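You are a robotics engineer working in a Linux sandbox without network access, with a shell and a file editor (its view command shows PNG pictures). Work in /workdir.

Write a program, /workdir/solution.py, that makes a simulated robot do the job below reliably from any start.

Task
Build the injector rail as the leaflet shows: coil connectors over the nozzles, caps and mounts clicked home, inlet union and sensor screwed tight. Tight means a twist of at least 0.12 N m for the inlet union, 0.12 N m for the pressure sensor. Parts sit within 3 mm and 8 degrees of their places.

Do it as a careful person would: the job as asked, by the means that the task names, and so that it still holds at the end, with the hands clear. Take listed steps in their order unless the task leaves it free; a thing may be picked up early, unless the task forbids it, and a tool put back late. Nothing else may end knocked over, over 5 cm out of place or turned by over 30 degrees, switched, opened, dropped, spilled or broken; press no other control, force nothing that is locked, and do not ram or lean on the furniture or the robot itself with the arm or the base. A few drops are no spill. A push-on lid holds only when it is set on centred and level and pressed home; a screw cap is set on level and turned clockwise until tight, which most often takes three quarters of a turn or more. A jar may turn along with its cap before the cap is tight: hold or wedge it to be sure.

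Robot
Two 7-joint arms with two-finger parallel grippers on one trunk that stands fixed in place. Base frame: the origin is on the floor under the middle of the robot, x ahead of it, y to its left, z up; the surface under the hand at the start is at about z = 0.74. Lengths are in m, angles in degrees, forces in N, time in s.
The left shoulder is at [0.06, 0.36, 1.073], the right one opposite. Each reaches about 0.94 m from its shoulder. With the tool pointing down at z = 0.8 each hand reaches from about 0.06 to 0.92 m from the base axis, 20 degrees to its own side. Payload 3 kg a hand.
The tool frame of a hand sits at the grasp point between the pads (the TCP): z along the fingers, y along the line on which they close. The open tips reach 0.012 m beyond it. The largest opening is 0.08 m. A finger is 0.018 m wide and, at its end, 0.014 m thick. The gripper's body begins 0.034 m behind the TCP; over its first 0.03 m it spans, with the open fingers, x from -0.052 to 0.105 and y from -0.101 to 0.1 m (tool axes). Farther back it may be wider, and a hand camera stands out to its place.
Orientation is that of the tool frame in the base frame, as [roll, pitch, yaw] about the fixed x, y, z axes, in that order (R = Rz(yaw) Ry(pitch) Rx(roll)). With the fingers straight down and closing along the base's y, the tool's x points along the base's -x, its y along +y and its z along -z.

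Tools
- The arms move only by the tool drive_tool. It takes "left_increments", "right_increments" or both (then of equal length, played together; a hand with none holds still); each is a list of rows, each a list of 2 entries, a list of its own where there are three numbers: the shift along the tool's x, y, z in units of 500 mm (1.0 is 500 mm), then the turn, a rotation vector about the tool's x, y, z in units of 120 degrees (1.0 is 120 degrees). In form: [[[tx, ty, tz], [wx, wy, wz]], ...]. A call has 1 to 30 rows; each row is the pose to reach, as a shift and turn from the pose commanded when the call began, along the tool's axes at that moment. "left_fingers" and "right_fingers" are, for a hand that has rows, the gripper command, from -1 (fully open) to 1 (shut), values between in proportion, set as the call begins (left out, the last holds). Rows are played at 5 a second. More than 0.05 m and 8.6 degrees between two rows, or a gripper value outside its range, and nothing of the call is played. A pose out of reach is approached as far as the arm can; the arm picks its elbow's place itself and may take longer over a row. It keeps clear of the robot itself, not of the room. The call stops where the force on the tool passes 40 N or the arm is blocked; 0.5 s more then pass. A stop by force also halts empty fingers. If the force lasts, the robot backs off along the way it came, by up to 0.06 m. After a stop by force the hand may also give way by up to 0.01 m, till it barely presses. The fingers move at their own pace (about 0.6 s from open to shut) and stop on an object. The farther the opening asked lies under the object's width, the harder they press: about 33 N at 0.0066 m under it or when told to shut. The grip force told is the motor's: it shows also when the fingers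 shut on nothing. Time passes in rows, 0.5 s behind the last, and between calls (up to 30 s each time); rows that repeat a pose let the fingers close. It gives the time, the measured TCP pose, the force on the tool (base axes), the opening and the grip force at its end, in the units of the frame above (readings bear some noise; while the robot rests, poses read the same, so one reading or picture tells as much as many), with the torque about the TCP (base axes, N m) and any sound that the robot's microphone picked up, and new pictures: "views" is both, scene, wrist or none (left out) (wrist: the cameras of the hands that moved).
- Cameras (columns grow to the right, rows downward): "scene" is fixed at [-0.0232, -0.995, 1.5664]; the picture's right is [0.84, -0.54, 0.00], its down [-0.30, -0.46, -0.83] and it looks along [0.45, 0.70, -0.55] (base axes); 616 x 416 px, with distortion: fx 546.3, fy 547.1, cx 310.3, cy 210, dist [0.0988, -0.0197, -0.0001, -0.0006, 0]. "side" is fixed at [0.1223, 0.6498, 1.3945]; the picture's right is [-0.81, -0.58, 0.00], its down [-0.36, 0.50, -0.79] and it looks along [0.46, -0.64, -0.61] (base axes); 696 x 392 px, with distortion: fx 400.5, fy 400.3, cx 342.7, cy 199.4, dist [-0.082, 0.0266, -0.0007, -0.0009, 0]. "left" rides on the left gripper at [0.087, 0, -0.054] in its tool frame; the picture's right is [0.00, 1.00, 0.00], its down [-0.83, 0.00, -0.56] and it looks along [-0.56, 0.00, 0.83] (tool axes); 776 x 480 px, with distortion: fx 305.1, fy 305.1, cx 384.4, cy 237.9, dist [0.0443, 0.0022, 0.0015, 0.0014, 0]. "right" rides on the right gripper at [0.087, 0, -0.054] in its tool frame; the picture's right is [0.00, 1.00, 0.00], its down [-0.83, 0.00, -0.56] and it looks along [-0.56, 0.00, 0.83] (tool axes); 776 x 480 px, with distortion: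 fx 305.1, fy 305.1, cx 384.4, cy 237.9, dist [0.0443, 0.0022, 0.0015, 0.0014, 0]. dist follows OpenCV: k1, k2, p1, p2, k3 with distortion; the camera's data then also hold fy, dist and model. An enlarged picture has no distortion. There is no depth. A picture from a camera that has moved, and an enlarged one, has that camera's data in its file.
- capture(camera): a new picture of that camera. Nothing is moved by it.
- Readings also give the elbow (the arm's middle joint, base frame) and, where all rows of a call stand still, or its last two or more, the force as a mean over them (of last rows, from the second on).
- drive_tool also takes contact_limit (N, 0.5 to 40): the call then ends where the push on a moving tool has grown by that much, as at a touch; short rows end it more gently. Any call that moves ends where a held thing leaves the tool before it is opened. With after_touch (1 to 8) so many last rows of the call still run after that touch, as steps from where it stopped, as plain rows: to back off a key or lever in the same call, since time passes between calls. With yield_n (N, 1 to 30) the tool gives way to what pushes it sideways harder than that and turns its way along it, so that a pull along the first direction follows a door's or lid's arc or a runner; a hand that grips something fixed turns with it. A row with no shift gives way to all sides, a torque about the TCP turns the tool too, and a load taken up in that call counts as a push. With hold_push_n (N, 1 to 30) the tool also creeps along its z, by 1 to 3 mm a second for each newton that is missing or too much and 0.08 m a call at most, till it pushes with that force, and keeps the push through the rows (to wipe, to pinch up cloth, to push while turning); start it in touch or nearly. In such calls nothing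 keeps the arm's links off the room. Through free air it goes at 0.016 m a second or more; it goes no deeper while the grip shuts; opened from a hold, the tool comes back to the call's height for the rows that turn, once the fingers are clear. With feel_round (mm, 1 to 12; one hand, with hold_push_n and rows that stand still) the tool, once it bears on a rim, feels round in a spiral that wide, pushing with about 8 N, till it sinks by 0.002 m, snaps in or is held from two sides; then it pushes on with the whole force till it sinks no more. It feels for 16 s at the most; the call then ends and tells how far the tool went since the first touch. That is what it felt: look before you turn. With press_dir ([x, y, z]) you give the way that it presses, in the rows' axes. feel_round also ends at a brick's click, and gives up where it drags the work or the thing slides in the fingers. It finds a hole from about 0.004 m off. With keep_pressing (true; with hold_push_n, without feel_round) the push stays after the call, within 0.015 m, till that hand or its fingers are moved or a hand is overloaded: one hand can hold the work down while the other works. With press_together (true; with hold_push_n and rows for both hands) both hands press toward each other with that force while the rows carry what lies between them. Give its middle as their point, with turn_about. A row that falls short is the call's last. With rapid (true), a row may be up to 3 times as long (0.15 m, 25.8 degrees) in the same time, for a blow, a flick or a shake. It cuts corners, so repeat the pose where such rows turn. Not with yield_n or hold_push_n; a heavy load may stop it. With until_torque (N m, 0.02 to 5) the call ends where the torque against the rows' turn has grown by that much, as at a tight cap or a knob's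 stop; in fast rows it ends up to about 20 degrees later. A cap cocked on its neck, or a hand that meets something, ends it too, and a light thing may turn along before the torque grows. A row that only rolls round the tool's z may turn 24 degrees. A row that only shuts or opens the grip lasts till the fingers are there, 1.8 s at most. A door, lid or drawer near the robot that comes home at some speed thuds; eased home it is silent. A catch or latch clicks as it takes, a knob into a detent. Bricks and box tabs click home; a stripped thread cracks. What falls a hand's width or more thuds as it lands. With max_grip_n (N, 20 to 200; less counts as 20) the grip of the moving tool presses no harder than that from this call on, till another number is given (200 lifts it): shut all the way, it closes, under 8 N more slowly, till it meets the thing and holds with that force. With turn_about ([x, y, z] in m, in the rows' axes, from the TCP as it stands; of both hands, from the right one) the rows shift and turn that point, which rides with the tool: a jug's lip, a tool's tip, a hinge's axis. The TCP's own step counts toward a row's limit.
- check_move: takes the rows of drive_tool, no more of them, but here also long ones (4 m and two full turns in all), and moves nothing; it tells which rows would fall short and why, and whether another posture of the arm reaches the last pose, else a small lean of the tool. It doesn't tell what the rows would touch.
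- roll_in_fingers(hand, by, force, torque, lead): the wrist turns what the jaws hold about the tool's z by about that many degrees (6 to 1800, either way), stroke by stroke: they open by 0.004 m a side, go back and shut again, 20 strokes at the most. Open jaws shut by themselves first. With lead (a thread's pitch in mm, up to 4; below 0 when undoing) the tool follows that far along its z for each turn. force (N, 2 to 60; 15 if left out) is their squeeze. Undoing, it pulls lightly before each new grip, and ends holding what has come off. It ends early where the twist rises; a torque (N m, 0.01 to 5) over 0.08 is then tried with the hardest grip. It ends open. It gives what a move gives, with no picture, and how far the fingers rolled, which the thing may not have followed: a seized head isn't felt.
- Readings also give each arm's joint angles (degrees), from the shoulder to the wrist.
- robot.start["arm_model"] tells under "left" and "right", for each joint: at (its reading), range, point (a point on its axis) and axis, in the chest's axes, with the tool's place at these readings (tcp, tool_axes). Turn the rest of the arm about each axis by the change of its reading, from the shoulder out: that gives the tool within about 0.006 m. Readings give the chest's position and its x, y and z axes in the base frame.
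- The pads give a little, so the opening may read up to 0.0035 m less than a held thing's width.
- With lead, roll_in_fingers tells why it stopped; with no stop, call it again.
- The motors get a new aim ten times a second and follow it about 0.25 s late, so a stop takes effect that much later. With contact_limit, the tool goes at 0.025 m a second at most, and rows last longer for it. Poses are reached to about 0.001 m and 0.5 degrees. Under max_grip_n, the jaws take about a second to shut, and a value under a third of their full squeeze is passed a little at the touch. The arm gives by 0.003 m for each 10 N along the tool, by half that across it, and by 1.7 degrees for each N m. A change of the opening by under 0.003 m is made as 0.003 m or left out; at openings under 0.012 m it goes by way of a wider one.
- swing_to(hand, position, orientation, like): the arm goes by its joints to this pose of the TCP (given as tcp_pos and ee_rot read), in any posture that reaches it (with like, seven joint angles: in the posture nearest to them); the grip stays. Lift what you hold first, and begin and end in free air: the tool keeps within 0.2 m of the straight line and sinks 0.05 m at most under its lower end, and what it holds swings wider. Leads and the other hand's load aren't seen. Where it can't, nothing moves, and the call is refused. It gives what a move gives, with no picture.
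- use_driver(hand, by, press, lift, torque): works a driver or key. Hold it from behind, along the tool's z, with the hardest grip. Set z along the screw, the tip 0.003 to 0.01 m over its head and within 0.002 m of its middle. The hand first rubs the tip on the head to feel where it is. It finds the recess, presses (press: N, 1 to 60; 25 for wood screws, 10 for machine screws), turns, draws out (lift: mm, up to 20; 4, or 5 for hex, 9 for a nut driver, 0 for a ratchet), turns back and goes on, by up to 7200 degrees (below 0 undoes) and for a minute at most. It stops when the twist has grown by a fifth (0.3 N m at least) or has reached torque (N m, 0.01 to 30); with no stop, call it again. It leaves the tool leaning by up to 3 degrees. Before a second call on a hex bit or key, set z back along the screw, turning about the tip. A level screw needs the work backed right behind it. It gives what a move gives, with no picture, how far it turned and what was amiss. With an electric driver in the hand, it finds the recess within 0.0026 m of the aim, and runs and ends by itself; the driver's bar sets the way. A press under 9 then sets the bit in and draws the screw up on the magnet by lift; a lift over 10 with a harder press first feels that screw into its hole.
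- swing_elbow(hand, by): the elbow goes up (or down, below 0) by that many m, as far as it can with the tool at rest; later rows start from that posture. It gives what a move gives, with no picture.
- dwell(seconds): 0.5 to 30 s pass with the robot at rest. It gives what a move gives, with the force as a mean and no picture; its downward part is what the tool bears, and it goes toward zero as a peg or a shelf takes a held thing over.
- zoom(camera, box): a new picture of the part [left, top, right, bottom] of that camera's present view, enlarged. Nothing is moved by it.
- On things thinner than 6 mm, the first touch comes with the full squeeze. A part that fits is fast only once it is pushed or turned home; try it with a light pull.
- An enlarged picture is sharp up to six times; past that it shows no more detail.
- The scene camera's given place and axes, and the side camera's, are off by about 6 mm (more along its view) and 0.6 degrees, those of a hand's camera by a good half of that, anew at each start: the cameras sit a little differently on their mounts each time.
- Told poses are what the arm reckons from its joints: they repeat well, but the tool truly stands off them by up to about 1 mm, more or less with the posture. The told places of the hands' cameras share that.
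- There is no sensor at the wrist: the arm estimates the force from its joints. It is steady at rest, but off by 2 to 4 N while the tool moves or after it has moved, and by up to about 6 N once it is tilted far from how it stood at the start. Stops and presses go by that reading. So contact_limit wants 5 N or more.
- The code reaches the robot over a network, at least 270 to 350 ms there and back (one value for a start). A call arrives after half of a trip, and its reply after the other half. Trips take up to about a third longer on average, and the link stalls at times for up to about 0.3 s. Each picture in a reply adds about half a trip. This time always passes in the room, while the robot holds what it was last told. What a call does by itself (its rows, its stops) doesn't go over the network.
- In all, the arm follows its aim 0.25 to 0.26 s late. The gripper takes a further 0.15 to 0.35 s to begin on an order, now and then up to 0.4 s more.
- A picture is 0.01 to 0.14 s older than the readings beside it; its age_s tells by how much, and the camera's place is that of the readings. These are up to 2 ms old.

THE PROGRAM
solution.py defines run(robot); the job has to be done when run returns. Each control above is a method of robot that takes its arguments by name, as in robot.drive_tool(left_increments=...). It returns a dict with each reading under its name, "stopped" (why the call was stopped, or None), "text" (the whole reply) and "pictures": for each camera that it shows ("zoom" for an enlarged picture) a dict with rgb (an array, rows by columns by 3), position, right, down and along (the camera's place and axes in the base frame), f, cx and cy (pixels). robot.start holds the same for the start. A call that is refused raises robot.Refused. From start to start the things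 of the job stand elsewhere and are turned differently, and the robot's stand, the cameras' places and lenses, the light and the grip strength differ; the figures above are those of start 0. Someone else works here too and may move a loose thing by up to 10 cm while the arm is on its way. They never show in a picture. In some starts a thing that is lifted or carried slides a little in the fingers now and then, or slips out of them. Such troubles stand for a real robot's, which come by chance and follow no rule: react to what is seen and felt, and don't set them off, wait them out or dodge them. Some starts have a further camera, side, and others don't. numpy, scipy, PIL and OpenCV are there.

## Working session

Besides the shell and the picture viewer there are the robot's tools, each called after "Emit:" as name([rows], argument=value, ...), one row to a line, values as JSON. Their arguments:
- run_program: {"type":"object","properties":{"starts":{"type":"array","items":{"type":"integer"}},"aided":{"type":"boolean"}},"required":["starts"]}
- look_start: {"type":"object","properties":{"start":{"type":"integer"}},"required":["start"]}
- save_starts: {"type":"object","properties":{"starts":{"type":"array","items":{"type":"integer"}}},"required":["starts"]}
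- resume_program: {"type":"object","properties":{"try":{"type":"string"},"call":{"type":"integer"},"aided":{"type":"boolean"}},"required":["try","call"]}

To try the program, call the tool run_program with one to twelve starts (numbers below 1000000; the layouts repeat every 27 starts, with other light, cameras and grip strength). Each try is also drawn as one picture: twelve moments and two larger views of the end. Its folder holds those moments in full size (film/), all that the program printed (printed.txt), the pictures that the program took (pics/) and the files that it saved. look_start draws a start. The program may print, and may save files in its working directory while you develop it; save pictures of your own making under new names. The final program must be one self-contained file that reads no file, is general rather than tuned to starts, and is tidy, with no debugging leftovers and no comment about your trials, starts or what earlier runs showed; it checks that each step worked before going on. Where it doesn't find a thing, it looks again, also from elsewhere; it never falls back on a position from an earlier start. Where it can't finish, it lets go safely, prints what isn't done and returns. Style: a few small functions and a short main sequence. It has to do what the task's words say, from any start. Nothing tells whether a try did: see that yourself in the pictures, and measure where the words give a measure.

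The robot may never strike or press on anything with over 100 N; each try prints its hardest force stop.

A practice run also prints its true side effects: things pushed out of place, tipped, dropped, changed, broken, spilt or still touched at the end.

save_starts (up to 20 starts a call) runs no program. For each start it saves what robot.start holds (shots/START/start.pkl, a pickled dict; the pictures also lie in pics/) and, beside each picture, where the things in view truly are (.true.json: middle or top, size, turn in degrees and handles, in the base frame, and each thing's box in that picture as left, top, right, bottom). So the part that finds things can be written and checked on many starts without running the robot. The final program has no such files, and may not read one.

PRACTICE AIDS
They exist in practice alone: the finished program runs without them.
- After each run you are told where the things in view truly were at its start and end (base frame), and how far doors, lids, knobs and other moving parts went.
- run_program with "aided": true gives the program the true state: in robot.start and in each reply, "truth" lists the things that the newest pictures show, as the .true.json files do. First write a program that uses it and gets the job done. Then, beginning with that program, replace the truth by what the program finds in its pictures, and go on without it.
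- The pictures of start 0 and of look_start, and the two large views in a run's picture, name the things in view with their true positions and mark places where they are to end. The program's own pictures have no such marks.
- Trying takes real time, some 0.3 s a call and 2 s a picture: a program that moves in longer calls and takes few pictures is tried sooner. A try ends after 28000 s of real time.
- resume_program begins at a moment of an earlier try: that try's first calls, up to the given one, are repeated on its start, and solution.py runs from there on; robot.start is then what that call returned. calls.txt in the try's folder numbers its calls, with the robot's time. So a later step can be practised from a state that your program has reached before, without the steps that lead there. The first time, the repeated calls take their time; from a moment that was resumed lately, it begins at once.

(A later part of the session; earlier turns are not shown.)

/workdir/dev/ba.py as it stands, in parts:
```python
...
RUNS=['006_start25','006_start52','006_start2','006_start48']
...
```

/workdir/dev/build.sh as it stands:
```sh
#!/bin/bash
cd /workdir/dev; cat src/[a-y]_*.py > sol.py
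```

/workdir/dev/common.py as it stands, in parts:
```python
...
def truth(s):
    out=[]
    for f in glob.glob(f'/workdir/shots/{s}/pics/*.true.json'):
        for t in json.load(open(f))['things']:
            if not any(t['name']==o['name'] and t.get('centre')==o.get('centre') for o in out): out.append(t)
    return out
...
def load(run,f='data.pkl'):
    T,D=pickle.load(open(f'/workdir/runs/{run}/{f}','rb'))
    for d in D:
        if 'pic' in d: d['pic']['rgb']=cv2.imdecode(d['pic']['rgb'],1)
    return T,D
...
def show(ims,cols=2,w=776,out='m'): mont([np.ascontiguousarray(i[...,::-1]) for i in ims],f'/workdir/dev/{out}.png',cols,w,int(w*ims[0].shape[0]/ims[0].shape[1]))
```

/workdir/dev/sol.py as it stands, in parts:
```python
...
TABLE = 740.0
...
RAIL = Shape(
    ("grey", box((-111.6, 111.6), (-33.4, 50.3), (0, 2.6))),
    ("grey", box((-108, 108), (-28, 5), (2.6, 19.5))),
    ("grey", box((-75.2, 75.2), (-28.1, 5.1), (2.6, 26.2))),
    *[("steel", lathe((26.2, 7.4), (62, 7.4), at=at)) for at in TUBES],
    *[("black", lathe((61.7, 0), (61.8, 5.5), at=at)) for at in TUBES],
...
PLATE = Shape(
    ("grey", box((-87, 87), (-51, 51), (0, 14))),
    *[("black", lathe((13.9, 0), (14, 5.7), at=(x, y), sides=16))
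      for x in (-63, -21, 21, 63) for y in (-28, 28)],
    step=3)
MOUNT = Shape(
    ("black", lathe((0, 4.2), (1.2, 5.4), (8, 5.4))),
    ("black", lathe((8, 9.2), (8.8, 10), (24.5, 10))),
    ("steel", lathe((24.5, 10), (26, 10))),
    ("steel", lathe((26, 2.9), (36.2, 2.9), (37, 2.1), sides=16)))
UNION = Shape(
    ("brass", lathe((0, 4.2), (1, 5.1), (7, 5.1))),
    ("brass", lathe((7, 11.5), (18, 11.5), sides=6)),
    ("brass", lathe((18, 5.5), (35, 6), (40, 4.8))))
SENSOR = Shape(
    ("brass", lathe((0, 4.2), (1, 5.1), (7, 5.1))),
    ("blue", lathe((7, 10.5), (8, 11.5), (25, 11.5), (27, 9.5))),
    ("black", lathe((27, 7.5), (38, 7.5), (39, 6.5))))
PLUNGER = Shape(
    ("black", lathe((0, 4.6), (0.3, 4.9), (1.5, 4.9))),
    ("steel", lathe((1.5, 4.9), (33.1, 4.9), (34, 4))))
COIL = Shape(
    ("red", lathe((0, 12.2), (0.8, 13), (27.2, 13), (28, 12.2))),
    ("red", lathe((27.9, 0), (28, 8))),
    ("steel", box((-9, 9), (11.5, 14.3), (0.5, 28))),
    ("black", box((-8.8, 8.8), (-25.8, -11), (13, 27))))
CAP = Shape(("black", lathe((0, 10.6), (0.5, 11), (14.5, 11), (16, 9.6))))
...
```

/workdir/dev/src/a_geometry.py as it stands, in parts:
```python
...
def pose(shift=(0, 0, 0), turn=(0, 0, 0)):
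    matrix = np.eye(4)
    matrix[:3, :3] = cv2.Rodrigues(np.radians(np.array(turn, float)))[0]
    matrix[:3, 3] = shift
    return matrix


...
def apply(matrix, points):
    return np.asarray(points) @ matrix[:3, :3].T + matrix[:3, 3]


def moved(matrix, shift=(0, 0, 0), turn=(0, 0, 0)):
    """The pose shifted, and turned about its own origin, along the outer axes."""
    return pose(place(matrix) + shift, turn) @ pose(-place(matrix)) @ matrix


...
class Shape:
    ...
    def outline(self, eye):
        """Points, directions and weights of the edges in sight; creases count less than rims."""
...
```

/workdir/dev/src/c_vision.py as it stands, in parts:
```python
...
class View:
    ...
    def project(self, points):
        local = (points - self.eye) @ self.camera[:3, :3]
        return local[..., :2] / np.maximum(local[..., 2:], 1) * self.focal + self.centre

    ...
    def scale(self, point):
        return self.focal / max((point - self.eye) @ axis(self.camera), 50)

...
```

```bash
cd /workdir && cat dev/src/c_vision.py && cat dev/common.py dev/t_cal.py dev/lib0.py && cat solution.py
```

```text
# ---------------------------------------------------------------- fitting shapes to pictures

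def gradients(rgb, blur):
    """The colour gradient's structure tensor (xx, xy, yy) at each pixel."""
    dy, dx = np.gradient(cv2.GaussianBlur(rgb.astype(np.float32), (0, 0), blur), axis=(0, 1))
    return np.dstack([(dx * dx).sum(2), (dx * dy).sum(2), (dy * dy).sum(2)])


def edge_power(tensor, nx, ny):
    """The squared gradient along a direction, where it mainly runs that way."""
    along = tensor[..., 0] * nx * nx + 2 * tensor[..., 1] * nx * ny + tensor[..., 2] * ny * ny
    return np.maximum(along - 4 * (tensor[..., 0] + tensor[..., 2] - along), 0)


class View:
    """A picture without distortion, and the pose of its camera."""

    def __init__(self, rgb, focal, centre, camera):
        self.rgb, self.focal, self.centre, self.camera = rgb, focal, np.array(centre), camera
        self.eye = place(camera)
        self.size = np.array(rgb.shape[1::-1])
        self.screens = []

    def project(self, points):
        local = (points - self.eye) @ self.camera[:3, :3]
        return local[..., :2] / np.maximum(local[..., 2:], 1) * self.focal + self.centre

    def onto(self, pixels, point, normal=Z):
        """Where the pixels' rays meet a plane."""
        rays = (pixels - self.centre) / self.focal @ self.camera[:3, :2].T + axis(self.camera)
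        return self.eye + rays * ((point - self.eye) @ normal / (rays @ normal))[..., None]

    def scale(self, point):
        return self.focal / max((point - self.eye) @ axis(self.camera), 50)

    def shows(self, points):
        """Which points are in the frame and not behind one of the screens (shape, pose)."""
        pixels = self.project(points)
        seen = ((pixels > 2) & (pixels < self.size - 3)).all(1)
        for shape, at in self.screens:
            seen &= ~shape.hides(apply(inv(at), points), apply(inv(at), self.eye), skin=-0.5)
        return seen

    def outline(self, shape, at):
        """Points, pixels, picture normals and weights of a shape's edges in sight."""
        points, directions, weights = shape.outline(apply(inv(at), self.eye))
        points, directions = apply(at, points), directions @ at[:3, :3].T
        pixels = self.project(points)
        normals = unit(self.project(points + 0.1 * directions) - pixels)[:, ::-1] * [1, -1]
        seen = self.shows(points)
        return points[seen], pixels[seen], normals[seen], weights[seen]

    def silhouette(self, shape, at):
        mask = np.zeros(self.rgb.shape[:2], np.uint8)
        for corners in shape.pieces:
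            pixels = self.project(apply(at, corners)).clip(-5000, 5000).round().astype(np.int32)
            cv2.fillConvexPoly(mask, cv2.convexHull(pixels), 1)
        return mask

    def shrunk(self, factor):
        rgb = cv2.resize(self.rgb, None, fx=factor, fy=factor, interpolation=cv2.INTER_AREA)
        view = View(rgb, self.focal * factor, (self.centre + 0.5) * factor - 0.5, self.camera)
        view.screens = self.screens
        return view

    @cached_property
    def tensor(self):
        return gradients(self.rgb, 1.2)

    @cached_property
    def colours(self):
        """How well each pixel matches each colour (0 to 1), judged against the wood near it."""
        logs = np.log(cv2.GaussianBlur(self.rgb.astype(np.float32), (0, 0), 0.8) + 8)
        tint = np.dstack([logs[..., 0] - logs[..., 1], logs[..., 1] - logs[..., 2], logs.mean(2)])
        red, yellow, light = tint.transpose(2, 0, 1)
        wooden = ((0.01 < red) & (red < 0.36) & (0.13 < yellow) & (yellow < 0.52)
                  & (red < 1.05 * yellow) & (light > 4))
        usual = np.median(tint[wooden], axis=0) if wooden.mean() > 0.05 else (0.15, 0.27, 5)
        width = int(70 * self.focal / max(self.eye[2] - TABLE, 150))
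        wood = ((cv2.blur(tint * wooden[..., None], (width, width)) + 0.1 * np.float32(usual))
                / (cv2.blur(np.float32(wooden), (width, width)) + 0.1)[..., None])
        red, yellow, light = (tint - wood).transpose(2, 0, 1)
        reddish = ramp(red - np.maximum(yellow, 0), 0.1, 0.3)
        blue = ramp(-red - yellow, 0.7, 0.95)
        brass = ramp(yellow, 0.08, 0.22) * (1 - reddish)
        plain = 1 - np.maximum.reduce([reddish, blue, brass])
        grey = ramp(-yellow / wood[..., 1], 0.25, 0.55) * plain
        return {"red": reddish, "blue": blue, "brass": brass, "grey": grey,
                "black": ramp(-light + 0.25 * grey, 0.45, 0.85) * plain,
                "steel": np.maximum(grey, ramp(-light, 0.15, 0.45) * plain),
                "wood": wooden * plain * (1 - grey) * ramp(light, -0.5, -0.3)}


def search(view, shape, guesses, reach, normal=Z):
    """Slides each guessed pose along a plane to where edges and colours fit best; best first."""
    middle = apply(guesses[0], shape.middle)
    view = view.shrunk(min(1, 2.4 / shape.step / view.scale(middle)))
    span = int(reach * view.scale(middle)) + 1
    tensor = gradients(view.rgb, 0.7)
    powers = [edge_power(tensor, np.cos(t), np.sin(t)) for t in np.arange(12) * np.pi / 12]
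    layers = [cv2.blur(cv2.dilate(p / (p + 200), np.ones((2, 2))), (2, 2), anchor=(0, 0))
              for p in powers] + list(view.colours.values())
    layers = np.pad(np.float32(layers), ((0, 0), (span, span), (span, span)), constant_values=0.2)
    windows = np.lib.stride_tricks.sliding_window_view(layers, (2 * span + 1,) * 2, axis=(1, 2))
    layer_of = {colour: 12 + k for k, colour in enumerate(view.colours)}

    def votes(layer, pixels, weights):
        every = slice(None, None, 1 + len(pixels) // 200)
        columns, rows = pixels[every].round().astype(int).T
        return np.tensordot(np.float32(weights[every] / (weights[every].sum() + 1)),
                            windows[np.array(layer, int)[every], rows, columns], 1)

    found = []
    for guess in guesses:
        _, pixels, normals, weights = view.outline(shape, guess)
        score = 0.6 * votes(np.round(bearing(normals.T) / 15) % 12, pixels, weights)
        points, colours, sizes = shape.face(apply(inv(guess), view.eye))
        seen = view.shows(apply(guess, points))
        score += 0.4 * votes([layer_of[colour] for colour in colours[seen]],
                             view.project(apply(guess, points[seen])), sizes[seen])
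        offset = np.array(np.unravel_index(score.argmax(), score.shape))[::-1] - span
        middle = apply(guess, shape.middle)
        shift = view.onto(view.project(middle) + offset, middle, normal) - middle
        found.append((score.max(), moved(guess, shift)))
    return sorted(found, key=lambda entry: -entry[0])


def edge_peaks(view, shape, at, reach):
    """Per outline point: how it moves with the pose, and the picture's edges across it."""
    points, pixels, normals, weights = view.outline(shape, at)
    scale = view.scale(apply(at, shape.middle))
    offsets = np.linspace(-reach, reach, 41)
    if not len(points):
        return np.zeros((0, 6)), np.zeros((0, 39)), np.zeros((0, 39)), weights
    lines = np.float32(pixels[:, None] + normals[:, None] * offsets[:, None] * scale)
    tensor = cv2.remap(view.tensor, lines[..., 0], lines[..., 1], cv2.INTER_CUBIC)
    power = edge_power(tensor, normals[:, :1], normals[:, 1:])
    before, here, after = power[:, :-2], power[:, 1:-1], power[:, 2:]
    strengths = ((here > before) & (here >= after)) * here / (here + 12 + 0.1 * power.max(1)[:, None])
    between = np.clip((before - after) / (2 * (before - 2 * here + after) - 1e-6), -0.5, 0.5)
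    pull = np.stack([((view.project(points + 0.01 * way) - pixels) * normals).sum(1)
                     for way in np.eye(3)], axis=1) / (0.01 * scale)
    motion = np.hstack([pull, np.radians(np.cross(points - apply(at, shape.middle), pull))])
    return motion, offsets[1:-1] + between * reach / 20, strengths, weights


def refine(views, shape, start, slack, widths=(0.9, 0.55, 0.3, 0.2)):
    """Draws a pose onto the pictures' edges. Gives the share of edges that were met, and the pose.

    slack is how far it may well be off: three shifts and three turns, along the outer axes.
    """
    middle = apply(start, shape.middle)
    stiffness = np.diag(1 / np.square(slack, dtype=float))
    change, at = np.zeros(6), start
    for width in widths:
        width = max(width, 0.7 / views[0].scale(middle))
        motion, offsets, strengths, weights = (
            np.concatenate(column)
            for column in zip(*[edge_peaks(view, shape, at, 3.5 * width) for view in views]))
        step = np.zeros(6)
        for _ in range(12):
            votes = strengths * np.exp(-0.5 * ((offsets - (motion @ step)[:, None]) / width) ** 2)
            met = votes.sum(1)
            rows = motion.T * weights / (met + 0.15) / (8 * width ** 2)
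            step = np.linalg.solve(rows * met @ motion + stiffness,
                                   rows @ (votes * offsets).sum(1) - stiffness @ change)
        change += step
        at = pose(middle + change[:3], change[3:]) @ pose(-middle) @ start
    return np.minimum(met, 1) @ weights / (weights.sum() + 5), at


def colour_match(view, shape, at):
    points, colours, sizes = shape.face(apply(inv(at), view.eye))
    seen = view.shows(apply(at, points))
    pixels = view.project(apply(at, points[seen])).round().astype(int)
    matches = [view.colours[colour][row, column]
               for colour, (column, row) in zip(colours[seen], pixels)]
    return matches @ sizes[seen] / (sizes[seen].sum() + 0.5)


def fit(view, shape, guesses, reach, slack, normal=Z):
    """The best fit near any of the guessed poses, as (score from 0 to 1, pose)."""
    found = search(view, shape, guesses, reach, normal)
    if reach > 25:
        again = [moved(at, turn=turn * normal) for _, at in found[:4] for turn in (-2, 0, 2)]
        found = search(view, shape, again, 8, normal)
    fits = [refine([view], shape, at, slack) for score, at in found[:4] if score > found[0][0] - 0.06]
    return max(((0.65 * met + 0.35 * colour_match(view, shape, at), at) for met, at in fits),
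               key=lambda entry: entry[0])


class Fingers:
    """Straight edges of the fully open fingers in the tool frame, to calibrate the camera by."""

    middle = np.zeros(3)
    lines = np.array([
        [(6.30, 41.51, 11.73), (6.75, 51.04, 11.64)], [(8.43, 54.39, 9.36), (8.75, 54.29, -4.81)],
        [(8.65, 55.44, -5.18), (10.20, 65.17, -22.01)], [(5.34, 40.08, 12.36), (2.27, 40.0, 12.41)],
        [(-9.28, 48.19, -5.87), (-10.42, 56.40, -20.06)], [(8.62, 49.46, -5.83), (8.54, 49.51, 8.7)],
        [(-9.32, 39.79, -4.90), (-9.54, 47.36, -4.99)], [(-9.05, 40.1, -5.26), (-9.06, 40.0, 1.68)],
        [(8.64, 48.09, -5.57), (-8.8, 48.07, -5.6)], [(-3.27, 52.01, -23.08), (-10.79, 51.66, -23.55)]])

    def outline(self, eye):
        lines = np.vstack([self.lines, self.lines * (1, -1, 1)])
        points = np.linspace(lines[:, 0], lines[:, 1], 16)[1:-1]
        directions = np.broadcast_to(unit(lines[:, 1] - lines[:, 0]), points.shape)
        return points.reshape(-1, 3), directions.reshape(-1, 3), np.ones(points.size // 3)

    def find(self, views):
        """Where the fingers seem to stand in views taken in the tool frame: (score, pose)."""
        shifts = np.mgrid[-13:13:0.8, -10:10:0.8, -13:13:0.8].reshape(3, -1).T
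        score = 0
        for view in views:
            view = view.shrunk(0.25)
            tensor = cv2.blur(view.tensor, (2, 2))
            points, _, normals, _ = view.outline(self, np.eye(4))
            for point, normal in zip(points[::3], normals[::3]):
                columns, rows = view.project(point + shifts).clip(0, view.size - 1).round().astype(int).T
                power = edge_power(tensor[rows, columns], *normal)
                score = score + power / (power + 200)
        return refine(views, self, pose(shifts[score.argmax()]), (5, 5, 5, 0.5, 0.5, 0.5),
                      widths=(0.7, 0.4, 0.25, 0.12, 0.1))

import json,pickle,glob,numpy as np
def truth(s):
    out=[]
    for f in glob.glob(f'/workdir/shots/{s}/pics/*.true.json'):
        for t in json.load(open(f))['things']:
            if not any(t['name']==o['name'] and t.get('centre')==o.get('centre') for o in out): out.append(t)
    return out
def start(s): return pickle.load(open(f'/workdir/shots/{s}/start.pkl','rb'))
import cv2
def load(run,f='data.pkl'):
    T,D=pickle.load(open(f'/workdir/runs/{run}/{f}','rb'))
    for d in D:
        if 'pic' in d: d['pic']['rgb']=cv2.imdecode(d['pic']['rgb'],1)
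    return T,D
from mont import mont
def show(ims,cols=2,w=776,out='m'): mont([np.ascontiguousarray(i[...,::-1]) for i in ims],f'/workdir/dev/{out}.png',cols,w,int(w*ims[0].shape[0]/ims[0].shape[1]))
from common import *
import ba,os,time
from sol import *
np.set_printoptions(precision=2,suppress=True,linewidth=150)
def mk(d,M,tool=True):
    p=d['pic']; T=ba.camT(p)@inv(ba.TOLD[d['hand']]) if tool else np.eye(4)
    return View(p['rgb'],p['f'],(p['cx'],p['cy']),T@M)
if __name__=='__main__':
  C={}
  for r in sorted(r for r in os.listdir('../runs') if r[:3] in('006','007')):
    T,D=load(r); o=''
    for h in('right','left'):
        vs=[mk(d,ba.TOLD[h],0) for d in D if d['tag']=='finger' and d['hand']==h][-2:]
        t=time.time(); s,F=Fingers().find(vs); C[r,h]=inv(F)@ba.TOLD[h]
        o+=f' {s:.2f} {place(F)} {rotvec(F)}'
    print(r,o)
  print(time.time()-t)
  pickle.dump(C,open('cal.pkl','wb'))
import numpy as np, cv2, pickle, time
from scipy.spatial.transform import Rotation as Rot

def down(yaw=0.0, pitch=0.0):
    """fingers down; yaw turns about base z; pitch>0 swings the fingers forward"""
    return Rot.from_euler('z',yaw,degrees=True).as_matrix() @ Rot.from_euler('y',-pitch,degrees=True).as_matrix() @ np.diag([-1.,1,-1])
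class B:
    def __init__(s,robot):
        s.r=robot; s.last=robot.start; s.n=0
    def pose(s,h):
        return np.array(s.last[h+'_tcp_pos']), Rot.from_euler('xyz',s.last[h+'_ee_rot'],degrees=True).as_matrix()
    def move(s,h,p,R=None,fingers=None,step=0.045,astep=8.0,hold=0,**kw):
        p0,R0=s.pose(h)
        if R is None: R=R0
        d=R0.T@(np.array(p)-p0); w=Rot.from_matrix(R0.T@R).as_rotvec(degrees=True)
        n=int(max(1,np.ceil(np.linalg.norm(d)/step),np.ceil(np.linalg.norm(w)/astep)))
        rows=[[list(d*k/n/0.5),list(w*k/n/120)] for k in range(1,n+1)]
        rows+= [rows[-1]]*hold
        a={h+'_increments':rows}
        if fingers is not None: a[h+'_fingers']=fingers
        o=s.r.drive_tool(**a,**kw); s.last={**s.last,**o}
        return o
    def save(s,name,pic):
        cv2.imwrite(name+'.png',pic['rgb'][...,::-1]); pickle.dump(pic,open(name+'.pkl','wb'))
def proj(pic,P):
    P=np.atleast_2d(P)-pic['position']
    q=np.stack([P@pic['right'],P@pic['down'],P@pic['along']],-1)
    K=np.array([[pic['f'],0,pic['cx']],[0,pic.get('fy',pic['f']),pic['cy']],[0,0,1]])
    return cv2.projectPoints(q,np.zeros(3),np.zeros(3),K,np.array(pic.get('dist',np.zeros(5)),float))[0][:,0]
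def zoom_at(robot,cam,pic,P,k=6):
    u,v=proj(pic,P)[0]; H,W=pic['rgb'].shape[:2]
    w,h=W/k/2,H/k/2
    u=np.clip(u,w,W-w);v=np.clip(v,h,H-h)
    return robot.zoom(camera=cam,box=[int(round(x)) for x in (u-w,v-h,u+w,v+h)])['pictures']['zoom']
def st(b,h,tag=''):
    o=b.last
    print(tag,h[0],'t',o['clock'],o[h+'_tcp_pos'],o[h+'_ee_rot'],'F',o[h+'_contact_force'],'M',o[h+'_moment'],'op',o[h+'_opening'],o[h+'_finger_force'],'stop',o['stopped'],extra(o))
def extra(o):
    return [l for l in o['text'].split('\n') if not l.startswith(('left_','right_','chest','clock','left joints','right joints'))]
def zoom_on(robot,cam,pic,P,pad=6):
    u=proj(pic,P); lo,hi=u.min(0)-pad,u.max(0)+pad
    c=(lo+hi)/2; k=min(6,776/(hi-lo)[0],480/(hi-lo)[1]); k=max(k,1); hw=np.array([388,240])/k
    c=np.clip(c,hw,[776,480]-hw)
    return robot.zoom(camera=cam,box=[int(round(x)) for x in (*(c-hw),*(c+hw))])['pictures']['zoom']
def cube(c,r): return np.array(c)+np.array([[x,y,z] for x in(-1,1) for y in(-1,1) for z in(-1,1)])*r
def camnow(b,h):
    p,R=b.pose(h); pic=dict(b.r.start['pictures'][h])
    pic.update(position=p+R@[.087,0,-.054],right=R[:,1],down=R@[-.8283,0,-.5604],along=R@[-.5604,0,.8283]); return pic
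def goyaw(b,h,p,yaw,pitch=0,**kw):
    Y=b.__dict__.setdefault('yaw',{'left':0,'right':0})
    if abs(yaw-Y[h])>170: b.move(h,(b.pose(h)[0]+p)/2,down((yaw+Y[h])/2))
    Y[h]=yaw
    return b.move(h,p,down(yaw,pitch),**kw)
import numpy as np, cv2, pickle, time
from scipy.spatial.transform import Rotation as Rot

def down(yaw=0.0, pitch=0.0):
    """fingers down; yaw turns about base z; pitch>0 swings the fingers forward"""
    return Rot.from_euler('z',yaw,degrees=True).as_matrix() @ Rot.from_euler('y',-pitch,degrees=True).as_matrix() @ np.diag([-1.,1,-1])
class B:
    def __init__(s,robot):
        s.r=robot; s.last=robot.start; s.n=0
    def pose(s,h):
        return np.array(s.last[h+'_tcp_pos']), Rot.from_euler('xyz',s.last[h+'_ee_rot'],degrees=True).as_matrix()
    def move(s,h,p,R=None,fingers=None,step=0.045,astep=8.0,hold=0,**kw):
        p0,R0=s.pose(h)
        if R is None: R=R0
        d=R0.T@(np.array(p)-p0); w=Rot.from_matrix(R0.T@R).as_rotvec(degrees=True)
        n=int(max(1,np.ceil(np.linalg.norm(d)/step),np.ceil(np.linalg.norm(w)/astep)))
        rows=[[list(d*k/n/0.5),list(w*k/n/120)] for k in range(1,n+1)]
        rows+= [rows[-1]]*hold
        a={h+'_increments':rows}
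        if fingers is not None: a[h+'_fingers']=fingers
        o=s.r.drive_tool(**a,**kw); s.last={**s.last,**o}
        return o
    def save(s,name,pic):
        cv2.imwrite(name+'.png',pic['rgb'][...,::-1]); pickle.dump(pic,open(name+'.pkl','wb'))
def proj(pic,P):
    P=np.atleast_2d(P)-pic['position']
    q=np.stack([P@pic['right'],P@pic['down'],P@pic['along']],-1)
    K=np.array([[pic['f'],0,pic['cx']],[0,pic.get('fy',pic['f']),pic['cy']],[0,0,1]])
    return cv2.projectPoints(q,np.zeros(3),np.zeros(3),K,np.array(pic.get('dist',np.zeros(5)),float))[0][:,0]
def zoom_at(robot,cam,pic,P,k=6):
    u,v=proj(pic,P)[0]; H,W=pic['rgb'].shape[:2]
    w,h=W/k/2,H/k/2
    u=np.clip(u,w,W-w);v=np.clip(v,h,H-h)
    return robot.zoom(camera=cam,box=[int(round(x)) for x in (u-w,v-h,u+w,v+h)])['pictures']['zoom']
def st(b,h,tag=''):
    o=b.last
    print(tag,h[0],'t',o['clock'],o[h+'_tcp_pos'],o[h+'_ee_rot'],'F',o[h+'_contact_force'],'M',o[h+'_moment'],'op',o[h+'_opening'],o[h+'_finger_force'],'stop',o['stopped'],extra(o))
def extra(o):
    return [l for l in o['text'].split('\n') if not l.startswith(('left_','right_','chest','clock','left joints','right joints'))]
def zoom_on(robot,cam,pic,P,pad=6):
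    u=proj(pic,P); lo,hi=u.min(0)-pad,u.max(0)+pad
    c=(lo+hi)/2; k=min(6,776/(hi-lo)[0],480/(hi-lo)[1]); k=max(k,1); hw=np.array([388,240])/k
    c=np.clip(c,hw,[776,480]-hw)
    return robot.zoom(camera=cam,box=[int(round(x)) for x in (*(c-hw),*(c+hw))])['pictures']['zoom']
def cube(c,r): return np.array(c)+np.array([[x,y,z] for x in(-1,1) for y in(-1,1) for z in(-1,1)])*r
def camnow(b,h):
    p,R=b.pose(h); pic=dict(b.r.start['pictures'][h])
    pic.update(position=p+R@[.087,0,-.054],right=R[:,1],down=R@[-.8283,0,-.5604],along=R@[-.5604,0,.8283]); return pic
def goyaw(b,h,p,yaw,pitch=0,**kw):
    Y=b.__dict__.setdefault('yaw',{'left':0,'right':0})
    if abs(yaw-Y[h])>170: b.move(h,(b.pose(h)[0]+p)/2,down((yaw+Y[h])/2))
    Y[h]=yaw
    return b.move(h,p,down(yaw,pitch),**kw)
def run(robot):
    b=B(robot); T=list(robot.start['truth']); D=[]
    def shot(tag,h,box,**k):
        o=robot.zoom(camera=h,box=[int(round(x)) for x in box])
        for t in o.get('truth',[]):
            if not any(t['name']==u['name'] and t.get('centre')==u.get('centre') for u in T): T.append(t)
        pic=dict(o['pictures']['zoom']); pic['rgb']=cv2.imencode('.png',pic['rgb'])[1]
        D.append(dict(tag=tag,hand=h,pic=pic,pose=b.pose(h),opening=b.last[h+'_opening'],**k)); return o['pictures']['zoom']
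    for h,s in(('right',-1),('left',1)):
        b.move(h,[.39,.42*s,1.0],down(0))
    seen={}
    for h,s in(('right',-1),('left',1)):
        ys=(-.38,-.12) if s<0 else (.46,.16)
        for i,(x,y) in enumerate([(x,ys[0]) for x in(.39,.55,.71)]+[(x,ys[1]) for x in(.71,.55,.39)]):
            b.move(h,[x,y,.98],down(0),hold=3)
            pic=shot('survey',h,[0,0,776,480])
            for j,t in enumerate(list(T)):
                if 'centre' not in t or j in seen: continue
                u,v=proj(pic,t['centre'])[0]
                if 230<u<546 and 35<v<235:
                    k=6 if max(t['size'])<.05 else 2.2; hw=np.array([388,240])/k; c=np.clip([u,v],hw,[776,480]-hw)
                    shot(t['name'],h,[*(c-hw),*(c+hw)],thing=t); seen[j]=1
        b.move(h,[.4,.2*s,.9],down(0,-30),hold=3)
        shot('finger',h,[20,310,295,480]); shot('finger',h,[474,310,749,480])
        b.move(h,[.39,.42*s,1.0],down(0))
    pickle.dump((T,D),open('data.pkl','wb'))
```

View /workdir/start0/pics/000_scene.png

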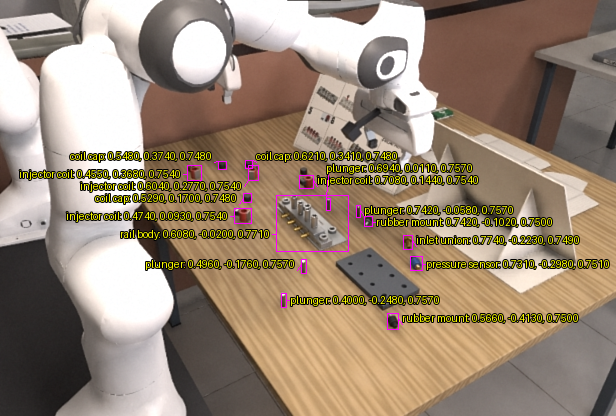

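View /workdir/start0/pics/000_right.png

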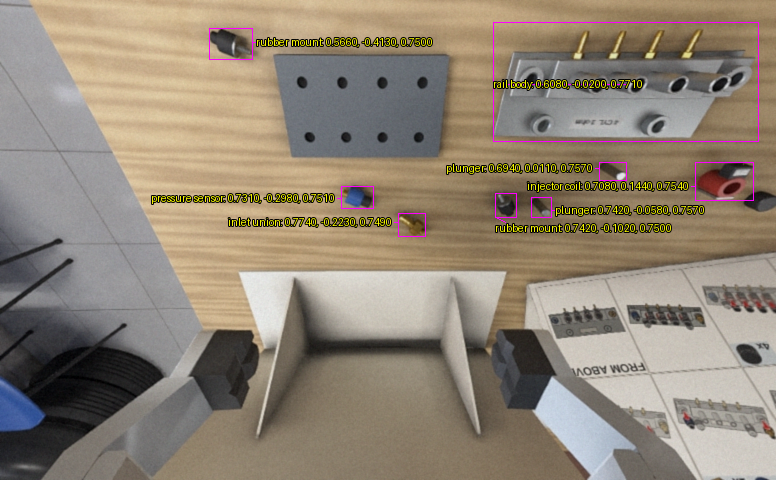

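```bash
cd /workdir/dev && cat ba.py mont.py && python -c "
from common import *
for t in truth(0): print(t)
"; ls ../runs
```

```text
from common import *
from scipy.spatial.transform import Rotation as Rot
from scipy.optimize import least_squares
from scipy import ndimage
np.set_printoptions(precision=2,suppress=True,linewidth=150)
def frame(p=(0,0,0),w=(0,0,0)):
    T=np.eye(4); T[:3,:3]=Rot.from_rotvec(w,degrees=True).as_matrix(); T[:3,3]=p; return T
def ap(T,P): return np.asarray(P)@T[:3,:3].T+T[:3,3]
inv=np.linalg.inv
def camT(pic):
    T=np.eye(4); T[:3,:3]=Rot.from_matrix(np.column_stack([pic['right'],pic['down'],pic['along']])).as_matrix(); T[:3,3]=np.array(pic['position'])*1000; return T
class V:
    def __init__(s,pic):
        s.T=camT(pic); s.f=pic['f']; s.c=np.array([pic['cx'],pic['cy']]); s.rgb=pic['rgb']
        if 'dist' in pic:
            K=np.array([[s.f,0,s.c[0]],[0,s.f,s.c[1]],[0,0,1]]); s.rgb=cv2.undistort(s.rgb,K,np.array(pic['dist']))
    def proj(s,Q): return Q[...,:2]/Q[...,2:]*s.f+s.c
    def peaks(s,u,n,L,sig=1.0):
        I=cv2.GaussianBlur(s.rgb.astype(np.float32),(0,0),sig)
        t=np.arange(-L-1,L+1.01,.5); X=(u[:,None]+n[:,None]*t[None,:,None]).astype(np.float32)
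        P=cv2.remap(I,X[...,0],X[...,1],cv2.INTER_CUBIC,borderMode=cv2.BORDER_REPLICATE)
        g=np.linalg.norm(P[:,2:]-P[:,:-2],axis=-1); t=t[1:-1]
        pk=(g[:,1:-1]>=g[:,2:])&(g[:,1:-1]>g[:,:-2])
        sc=pk*g[:,1:-1]*np.exp(-.5*(t[1:-1]/(.6*L))**2); k=sc.argmax(1)+1; i=np.arange(len(u))
        a,b,c=g[i,k-1],g[i,k],g[i,k+1]
        ok=(sc.max(1)>0)&(b>3)&(u>3).all(1)&(u<[772,476]).all(1)
        return t[k]+.25*np.clip((a-c)/(a-2*b+c-1e-9),-1,1),ok*np.minimum(b/12,1)
RUNS=['006_start25','006_start52','006_start2','006_start48']
N=frame([86.7,0,-53.5],(0,-34.21,0))@frame(w=(0,0,90))
TOLD={'left':frame([0,1.12,.62])@N,'right':frame([-.08,-.29,-.56])@N}
def truepose(t): return frame([t['centre'][0]*1000,t['centre'][1]*1000,740],(0,0,t['yaw']))
def ortho(v,C,P0,ex,ey,xr,yr,k):
    xs,ys=np.meshgrid(np.arange(*xr,1/k),np.arange(yr[1],yr[0],-1/k))
    U=v.proj(ap(inv(C),np.array(P0)+xs[...,None]*ex+ys[...,None]*ey)).astype(np.float32)
    im=cv2.remap(v.rgb,U[...,0],U[...,1],cv2.INTER_CUBIC)
    for x in range(xr[0]//5*5,xr[1],5):
        for y in range(yr[0]//5*5,yr[1],5):
            cv2.circle(im,(int((x-xr[0])*k),int((yr[1]-y)*k)),1+(x%10==0 and y%10==0),(0,255,0) if x*y==0 else (255,0,0) if x%50 else (0,0,255),-1)
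    return im
import sys,cv2,numpy as np
def mont(files,out,cols=2,w=776,h=480):
    ims=[cv2.resize(cv2.imread(f) if isinstance(f,str) else f,(w,h),interpolation=cv2.INTER_AREA) for f in files]
    while len(ims)%cols: ims.append(ims[0]*0)
    cv2.imwrite(out,np.vstack([np.hstack(ims[i:i+cols]) for i in range(0,len(ims),cols)]))
if __name__=='__main__':
    c=int(sys.argv[1]); w=int(sys.argv[2])
    mont(sys.argv[3:],'/workdir/dev/m.png',c,w,int(w*480/776))
{'name': 'rail body', 'centre': [0.608, -0.02, 0.771], 'size': [0.224, 0.101, 0.063], 'yaw': -92.0, 'tilt': 0, 'foot_top_z': [0.74, 0.803], 'box': [299, 180, 376, 236]}
{'name': 'plunger', 'centre': [0.4, -0.248, 0.757], 'size': [0.01, 0.01, 0.034], 'yaw': 163.0, 'tilt': 0, 'foot_top_z': [0.74, 0.774], 'box': [449, 184, 454, 195]}
{'name': 'injector coil', 'centre': [0.708, 0.144, 0.754], 'size': [0.026, 0.04, 0.028], 'yaw': -87.0, 'tilt': 0, 'foot_top_z': [0.74, 0.768], 'box': [261, 213, 278, 229]}
{'name': 'plunger', 'centre': [0.694, 0.011, 0.757], 'size': [0.01, 0.01, 0.034], 'yaw': 56.0, 'tilt': 0, 'foot_top_z': [0.74, 0.774], 'box': [306, 191, 310, 203]}
{'name': 'injector coil', 'centre': [0.604, 0.277, 0.754], 'size': [0.026, 0.04, 0.028], 'yaw': 137.0, 'tilt': 0, 'foot_top_z': [0.74, 0.768], 'box': [251, 265, 272, 282]}
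{'name': 'plunger', 'centre': [0.496, -0.176, 0.757], 'size': [0.01, 0.01, 0.034], 'yaw': -101.0, 'tilt': 0, 'foot_top_z': [0.74, 0.774], 'box': [406, 184, 411, 196]}
{'name': 'injector coil', 'centre': [0.474, 0.093, 0.754], 'size': [0.026, 0.04, 0.028], 'yaw': -145.0, 'tilt': 0, 'foot_top_z': [0.74, 0.768], 'box': [354, 240, 366, 256]}
{'name': 'plunger', 'centre': [0.742, -0.058, 0.757], 'size': [0.01, 0.01, 0.034], 'yaw': 126.0, 'tilt': 0, 'foot_top_z': [0.74, 0.774], 'box': [309, 173, 313, 185]}
{'name': 'injector coil', 'centre': [0.455, 0.368, 0.754], 'size': [0.026, 0.04, 0.028], 'yaw': -171.0, 'tilt': 0, 'foot_top_z': [0.74, 0.768], 'box': [273, 325, 295, 350]}
{'name': 'rubber mount', 'centre': [0.566, -0.413, 0.75], 'size': [0.02, 0.02, 0.037], 'yaw': -110.0, 'tilt': 90, 'foot_top_z': [0.74, 0.76], 'box': [419, 145, 429, 152]}
{'name': 'rubber mount', 'centre': [0.742, -0.102, 0.75], 'size': [0.02, 0.02, 0.037], 'yaw': 34.0, 'tilt': 90, 'foot_top_z': [0.74, 0.76], 'box': [314, 171, 327, 178]}
{'name': 'inlet union', 'centre': [0.774, -0.223, 0.749], 'size': [0.023, 0.02, 0.04], 'yaw': -34.0, 'tilt': 101, 'foot_top_z': [0.736, 0.763], 'box': [330, 152, 344, 157]}
{'name': 'pressure sensor', 'centre': [0.731, -0.298, 0.751], 'size': [0.023, 0.023, 0.039], 'yaw': 66.0, 'tilt': 90, 'foot_top_z': [0.74, 0.763], 'box': [355, 146, 366, 151]}
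{'name': 'coil cap', 'centre': [0.621, 0.341, 0.748], 'size': [0.022, 0.022, 0.016], 'yaw': 110.0, 'tilt': 0, 'foot_top_z': [0.74, 0.756], 'box': [228, 284, 241, 297]}
{'name': 'coil cap', 'centre': [0.529, 0.17, 0.748], 'size': [0.022, 0.022, 0.016], 'yaw': -32.0, 'tilt': 0, 'foot_top_z': [0.74, 0.756], 'box': [316, 255, 325, 267]}
{'name': 'coil cap', 'centre': [0.548, 0.374, 0.748], 'size': [0.022, 0.022, 0.016], 'yaw': -34.0, 'tilt': 0, 'foot_top_z': [0.74, 0.756], 'box': [241, 312, 254, 325]}
003_start0
004_start0
005_start4
006_start2
006_start25
006_start48
006_start52
007_start109
007_start111
007_start112
007_start115
007_start117
007_start120
007_start122
007_start124
007_start125
007_start128
007_start131
007_start134
```

```bash
cd /workdir/dev && ./build.sh && cat > t_fit.py <<'E'
from t_cal import *
import sys
C=pickle.load(open('cal.pkl','rb'))
SH={'rail body':RAIL,'rail':RAIL,'plunger':PLUNGER,'injector coil':COIL,'rubber mount':MOUNT,'inlet union':UNION,'pressure sensor':SENSOR,'coil cap':CAP,'parts plate':PLATE}
def rests(sh):
    if sh in(MOUNT,SENSOR): R=[pose(turn=90*X)]
    elif sh is UNION: R=[pose(turn=101*X),pose(turn=90*X)]
    else: R=[np.eye(4)]
    out=[]
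    for r in R:
        m=apply(r,sh.middle); out.append(moved(r,(-m[0],-m[1],TABLE-apply(r,sh.corners)[:,2].min())))
    return out
def guesses(sh,p):
    st={PLUNGER:360,CAP:360,RAIL:4,PLATE:4}.get(sh,10)
    return [pose((p[0],p[1],0),y*Z)@r for r in rests(sh) for y in range(0,360,st)]
def draw(v,sh,at,col=(0,255,0),im=None):
    im=v.rgb.copy() if im is None else im
    for u in v.outline(sh,at)[1]: cv2.circle(im,tuple((u*16).round().astype(int)),16,col,-1,cv2.LINE_AA,4)
    return im
def crop(v,im,sh,at,k=1.25):
    m=apply(at,sh.middle); u=v.project(m); r=sh.radius*v.scale(m)*k
    s=200/r; return cv2.warpAffine(im,np.array([[s,0,200-s*u[0]],[0,s,200-s*u[1]]]),(400,400),flags=cv2.INTER_CUBIC)
if __name__=='__main__':
  for r in ba.RUNS[:1]:
    T,D=load(r)
    for d in D: print(d['tag'],d['hand'],[k for k in d if k not in('tag','hand','pic')],np.round(d['pic']['f']) if 'pic' in d else '',d['pose'][0] if 'pose' in d else '')
E
python t_fit.py | awk '{print}' | cut -c1-110 | head -90
```

```text
finger right ['pose', 'opening'] 1464.0 [ 0.4  -0.33  0.86]
finger right ['pose', 'opening'] 1468.0 [ 0.4  -0.33  0.86]
fingers right ['pose', 'opening'] 305.0 [ 0.4  -0.33  0.86]
finger right ['pose', 'opening'] 1467.0 [ 0.4  -0.33  0.86]
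finger right ['pose', 'opening'] 1461.0 [ 0.4  -0.33  0.86]
fingers right ['pose', 'opening'] 305.0 [ 0.4  -0.33  0.86]
finger right ['pose', 'opening'] 1456.0 [ 0.4  -0.33  0.86]
finger right ['pose', 'opening'] 1439.0 [ 0.4  -0.33  0.86]
fingers right ['pose', 'opening'] 305.0 [ 0.4  -0.33  0.86]
rail right ['pose', 'opening', 'thing'] 314.0 [0.58 0.05 0.88]
rail right ['pose', 'opening', 'thing'] 399.0 [0.58 0.05 0.88]
rail right ['pose', 'opening', 'thing'] 798.0 [0.58 0.05 0.88]
rail right ['pose', 'opening', 'thing'] 314.0 [0.64 0.05 0.86]
rail right ['pose', 'opening', 'thing'] 531.0 [0.64 0.05 0.86]
rail right ['pose', 'opening', 'thing'] 633.0 [0.64 0.05 0.86]
rail right ['pose', 'opening', 'thing'] 345.0 [0.57 0.06 0.88]
rail right ['pose', 'opening', 'thing'] 458.0 [0.57 0.06 0.88]
rail right ['pose', 'opening', 'thing'] 692.0 [0.57 0.06 0.88]
rail right ['pose', 'opening', 'thing'] 442.0 [0.58 0.02 0.88]
rail right ['pose', 'opening', 'thing'] 710.0 [0.58 0.02 0.88]
rail right ['pose', 'opening', 'thing'] 765.0 [0.58 0.02 0.88]
rail right ['pose', 'opening', 'thing'] 314.0 [0.57 0.05 0.88]
rail right ['pose', 'opening', 'thing'] 701.0 [0.57 0.05 0.88]
rail right ['pose', 'opening', 'thing'] 400.0 [0.57 0.05 0.88]
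plunger right ['pose', 'opening', 'thing'] 1440.0 [ 0.51 -0.28  0.85]
plunger right ['pose', 'opening', 'thing'] 1825.0 [ 0.5  -0.24  0.85]
plunger right ['pose', 'opening', 'thing'] 1414.0 [ 0.48 -0.28  0.85]
plunger right ['pose', 'opening', 'thing'] 1825.0 [ 0.51 -0.27  0.85]
plunger right ['pose', 'opening', 'thing'] 1484.0 [ 0.49 -0.25  0.85]
rubber mount right ['pose', 'opening', 'thing'] 1439.0 [ 0.44 -0.34  0.84]
rubber mount right ['pose', 'opening', 'thing'] 1837.0 [ 0.43 -0.31  0.84]
rubber mount right ['pose', 'opening', 'thing'] 1400.0 [ 0.42 -0.34  0.84]
rubber mount right ['pose', 'opening', 'thing'] 1835.0 [ 0.44 -0.33  0.84]
rubber mount right ['pose', 'opening', 'thing'] 1494.0 [ 0.42 -0.32  0.84]
inlet union right ['pose', 'opening', 'thing'] 1426.0 [ 0.66 -0.26  0.84]
inlet union right ['pose', 'opening', 'thing'] 1835.0 [ 0.64 -0.22  0.84]
inlet union right ['pose', 'opening', 'thing'] 1412.0 [ 0.63 -0.26  0.84]
inlet union right ['pose', 'opening', 'thing'] 1824.0 [ 0.66 -0.25  0.84]
inlet union right ['pose', 'opening', 'thing'] 1494.0 [ 0.64 -0.23  0.84]
pressure sensor right ['pose', 'opening', 'thing'] 1440.0 [ 0.38 -0.15  0.84]
pressure sensor right ['pose', 'opening', 'thing'] 1835.0 [ 0.37 -0.11  0.84]
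pressure sensor right ['pose', 'opening', 'thing'] 1406.0 [ 0.35 -0.15  0.84]
pressure sensor right ['pose', 'opening', 'thing'] 1835.0 [ 0.38 -0.14  0.85]
pressure sensor right ['pose', 'opening', 'thing'] 1494.0 [ 0.36 -0.12  0.84]
finger left ['pose', 'opening'] 1464.0 [0.4  0.33 0.86]
finger left ['pose', 'opening'] 1468.0 [0.4  0.33 0.86]
fingers left ['pose', 'opening'] 305.0 [0.4  0.33 0.86]
finger left ['pose', 'opening'] 1467.0 [0.4  0.33 0.86]
finger left ['pose', 'opening'] 1461.0 [0.4  0.33 0.86]
fingers left ['pose', 'opening'] 305.0 [0.4  0.33 0.86]
finger left ['pose', 'opening'] 1456.0 [0.4  0.33 0.86]
finger left ['pose', 'opening'] 1439.0 [0.4  0.33 0.86]
fingers left ['pose', 'opening'] 305.0 [0.4  0.33 0.86]
rail left ['pose', 'opening', 'thing'] 314.0 [0.58 0.05 0.88]
rail left ['pose', 'opening', 'thing'] 393.0 [0.58 0.05 0.88]
rail left ['pose', 'opening', 'thing'] 793.0 [0.58 0.05 0.88]
rail left ['pose', 'opening', 'thing'] 314.0 [0.64 0.05 0.86]
rail left ['pose', 'opening', 'thing'] 531.0 [0.64 0.05 0.86]
rail left ['pose', 'opening', 'thing'] 632.0 [0.64 0.05 0.86]
rail left ['pose', 'opening', 'thing'] 420.0 [0.57 0.05 0.88]
rail left ['pose', 'opening', 'thing'] 703.0 [0.57 0.05 0.88]
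rail left ['pose', 'opening', 'thing'] 750.0 [0.57 0.05 0.88]
rail left ['pose', 'opening', 'thing'] 326.0 [0.58 0.08 0.88]
rail left ['pose', 'opening', 'thing'] 453.0 [0.58 0.08 0.88]
rail left ['pose', 'opening', 'thing'] 650.0 [0.58 0.08 0.88]
rail left ['pose', 'opening', 'thing'] 314.0 [0.57 0.05 0.88]
rail left ['pose', 'opening', 'thing'] 808.0 [0.57 0.05 0.88]
rail left ['pose', 'opening', 'thing'] 378.0 [0.57 0.05 0.88]
injector coil left ['pose', 'opening', 'thing'] 1440.0 [0.57 0.38 0.85]
injector coil left ['pose', 'opening', 'thing'] 1835.0 [0.55 0.35 0.85]
injector coil left ['pose', 'opening', 'thing'] 1406.0 [0.54 0.39 0.85]
injector coil left ['pose', 'opening', 'thing'] 1825.0 [0.57 0.38 0.85]
injector coil left ['pose', 'opening', 'thing'] 1494.0 [0.55 0.36 0.85]
coil cap left ['pose', 'opening', 'thing'] 1431.0 [0.56 0.32 0.84]
coil cap left ['pose', 'opening', 'thing'] 1824.0 [0.55 0.29 0.84]
coil cap left ['pose', 'opening', 'thing'] 1412.0 [0.54 0.32 0.84]
coil cap left ['pose', 'opening', 'thing'] 1835.0 [0.57 0.31 0.84]
coil cap left ['pose', 'opening', 'thing'] 1494.0 [0.54 0.3  0.84]
```

```bash
cd /workdir/dev && cat > t2.py <<'E'
from t_fit import *
ims=[]
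for r in ba.RUNS[:2]:
    T,D=load(r)
    for tag in ['plunger','rubber mount','inlet union','pressure sensor','injector coil','coil cap']:
        o=''
        for d in [d for d in D if d['tag']==tag]:
            v=mk(d,C[r,d['hand']]); sh=SH[tag]; c=np.array(d['thing']['centre'])*1000
            t=time.time(); s,at=fit(v,sh,guesses(sh,c+[5,-4,0]),15,(2,2,.7,.3,.3,5))
            o+=f" | {s:.2f} {(apply(at,sh.middle)-c).round(1)}"
            if r==ba.RUNS[0]: ims.append(crop(v,draw(v,sh,at),sh,at))
        print(tag[:8],o,round(time.time()-t,2))
show(ims,6,330)
E
python t2.py
```

```text
plunger  | 0.76 [-0.3  0.5  0.5] | 0.77 [-0.6  0.8  0.3] | 0.66 [-0.3  1.  -0.1] | 0.70 [-0.5  0.5  0.1] | 0.74 [-0.7  0.7  0.5] 0.1
rubber m  | 0.64 [-1.1  0.9 -0.7] | 0.65 [-0.7  0.6 -0.3] | 0.55 [-0.3  0.9 -0.5] | 0.64 [-0.5  0.6 -0.2] | 0.63 [-0.4 -0.4 -0.6] 0.18
inlet un  | 0.53 [0.4 1.1 0.1] | 0.60 [-0.6  1.   0.1] | 0.57 [-0.2  1.  -0. ] | 0.59 [-0.2  1.   0.4] | 0.54 [-0.6  1.   0.7] 0.24
pressure  | 0.70 [ 0.2 -0.2  1. ] | 0.69 [-0.1  0.2  0.4] | 0.64 [-0.2 -0.5  1. ] | 0.66 [ 0.1 -0.2  0.9] | 0.59 [ 0.2 -0.4  1.1] 0.16
injector  | 0.68 [-0.1 -0.5  0. ] | 0.69 [ 0.5 -0.8 -0.1] | 0.69 [ 1.  -1.  -0.3] | 0.70 [ 0.8 -0.3 -0.2] | 0.68 [ 0.2 -0.1  0. ] 0.16
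coil cap  | 0.74 [0.1 0.4 0.6] | 0.64 [-0.1  0.1  0.4] | 0.72 [-0.1  0.4  0.7] | 0.76 [0.3 0.4 0.3] | 0.72 [-0.1 -0.   0.6] 0.1
plunger  | 0.77 [ 0.2 -0.1 -0. ] | 0.74 [0.4 0.  0.3] | 0.74 [0.2 0.2 0.1] | 0.72 [ 0.2 -0.1  0.3] | 0.78 [0.1 0.1 0.2] 0.09
rubber m  | 0.68 [-0.   0.3 -0.4] | 0.68 [ 0.   0.5 -0.2] | 0.58 [ 0.5  0.5 -0.4] | 0.66 [-0.2 -0.  -0.2] | 0.66 [-0.1  0.2 -0.2] 0.17
inlet un  | 0.55 [ 0.5 -0.2  0.2] | 0.62 [ 0.2 -0.   0.4] | 0.59 [0.4 0.  0.2] | 0.62 [-0.1 -0.2  0.5] | 0.58 [0.2 0.4 1.1] 0.16
pressure  | 0.71 [ 1.5 -0.4  1.4] | 0.69 [ 0.8 -0.1  0.7] | 0.64 [ 0.6 -0.5  1.3] | 0.69 [ 0.6 -0.1  1.3] | 0.64 [0.8 0.5 1.4] 0.14
injector  | 0.65 [-0.5  0.6 -0.3] | 0.74 [-0.2  0.5  0.1] | 0.66 [ 0.4 -0.3 -0.7] | 0.66 [-0.1  0.5 -0.3] | 0.65 [-0.   0.2 -0.2] 0.14
coil cap  | 0.75 [-0.3  1.5  0.5] | 0.66 [-0.4  1.3  0.5] | 0.73 [-0.9  1.2  0.6] | 0.76 [-0.6  1.1  0.4] | 0.63 [-0.4  0.5  0.6] 0.08
```

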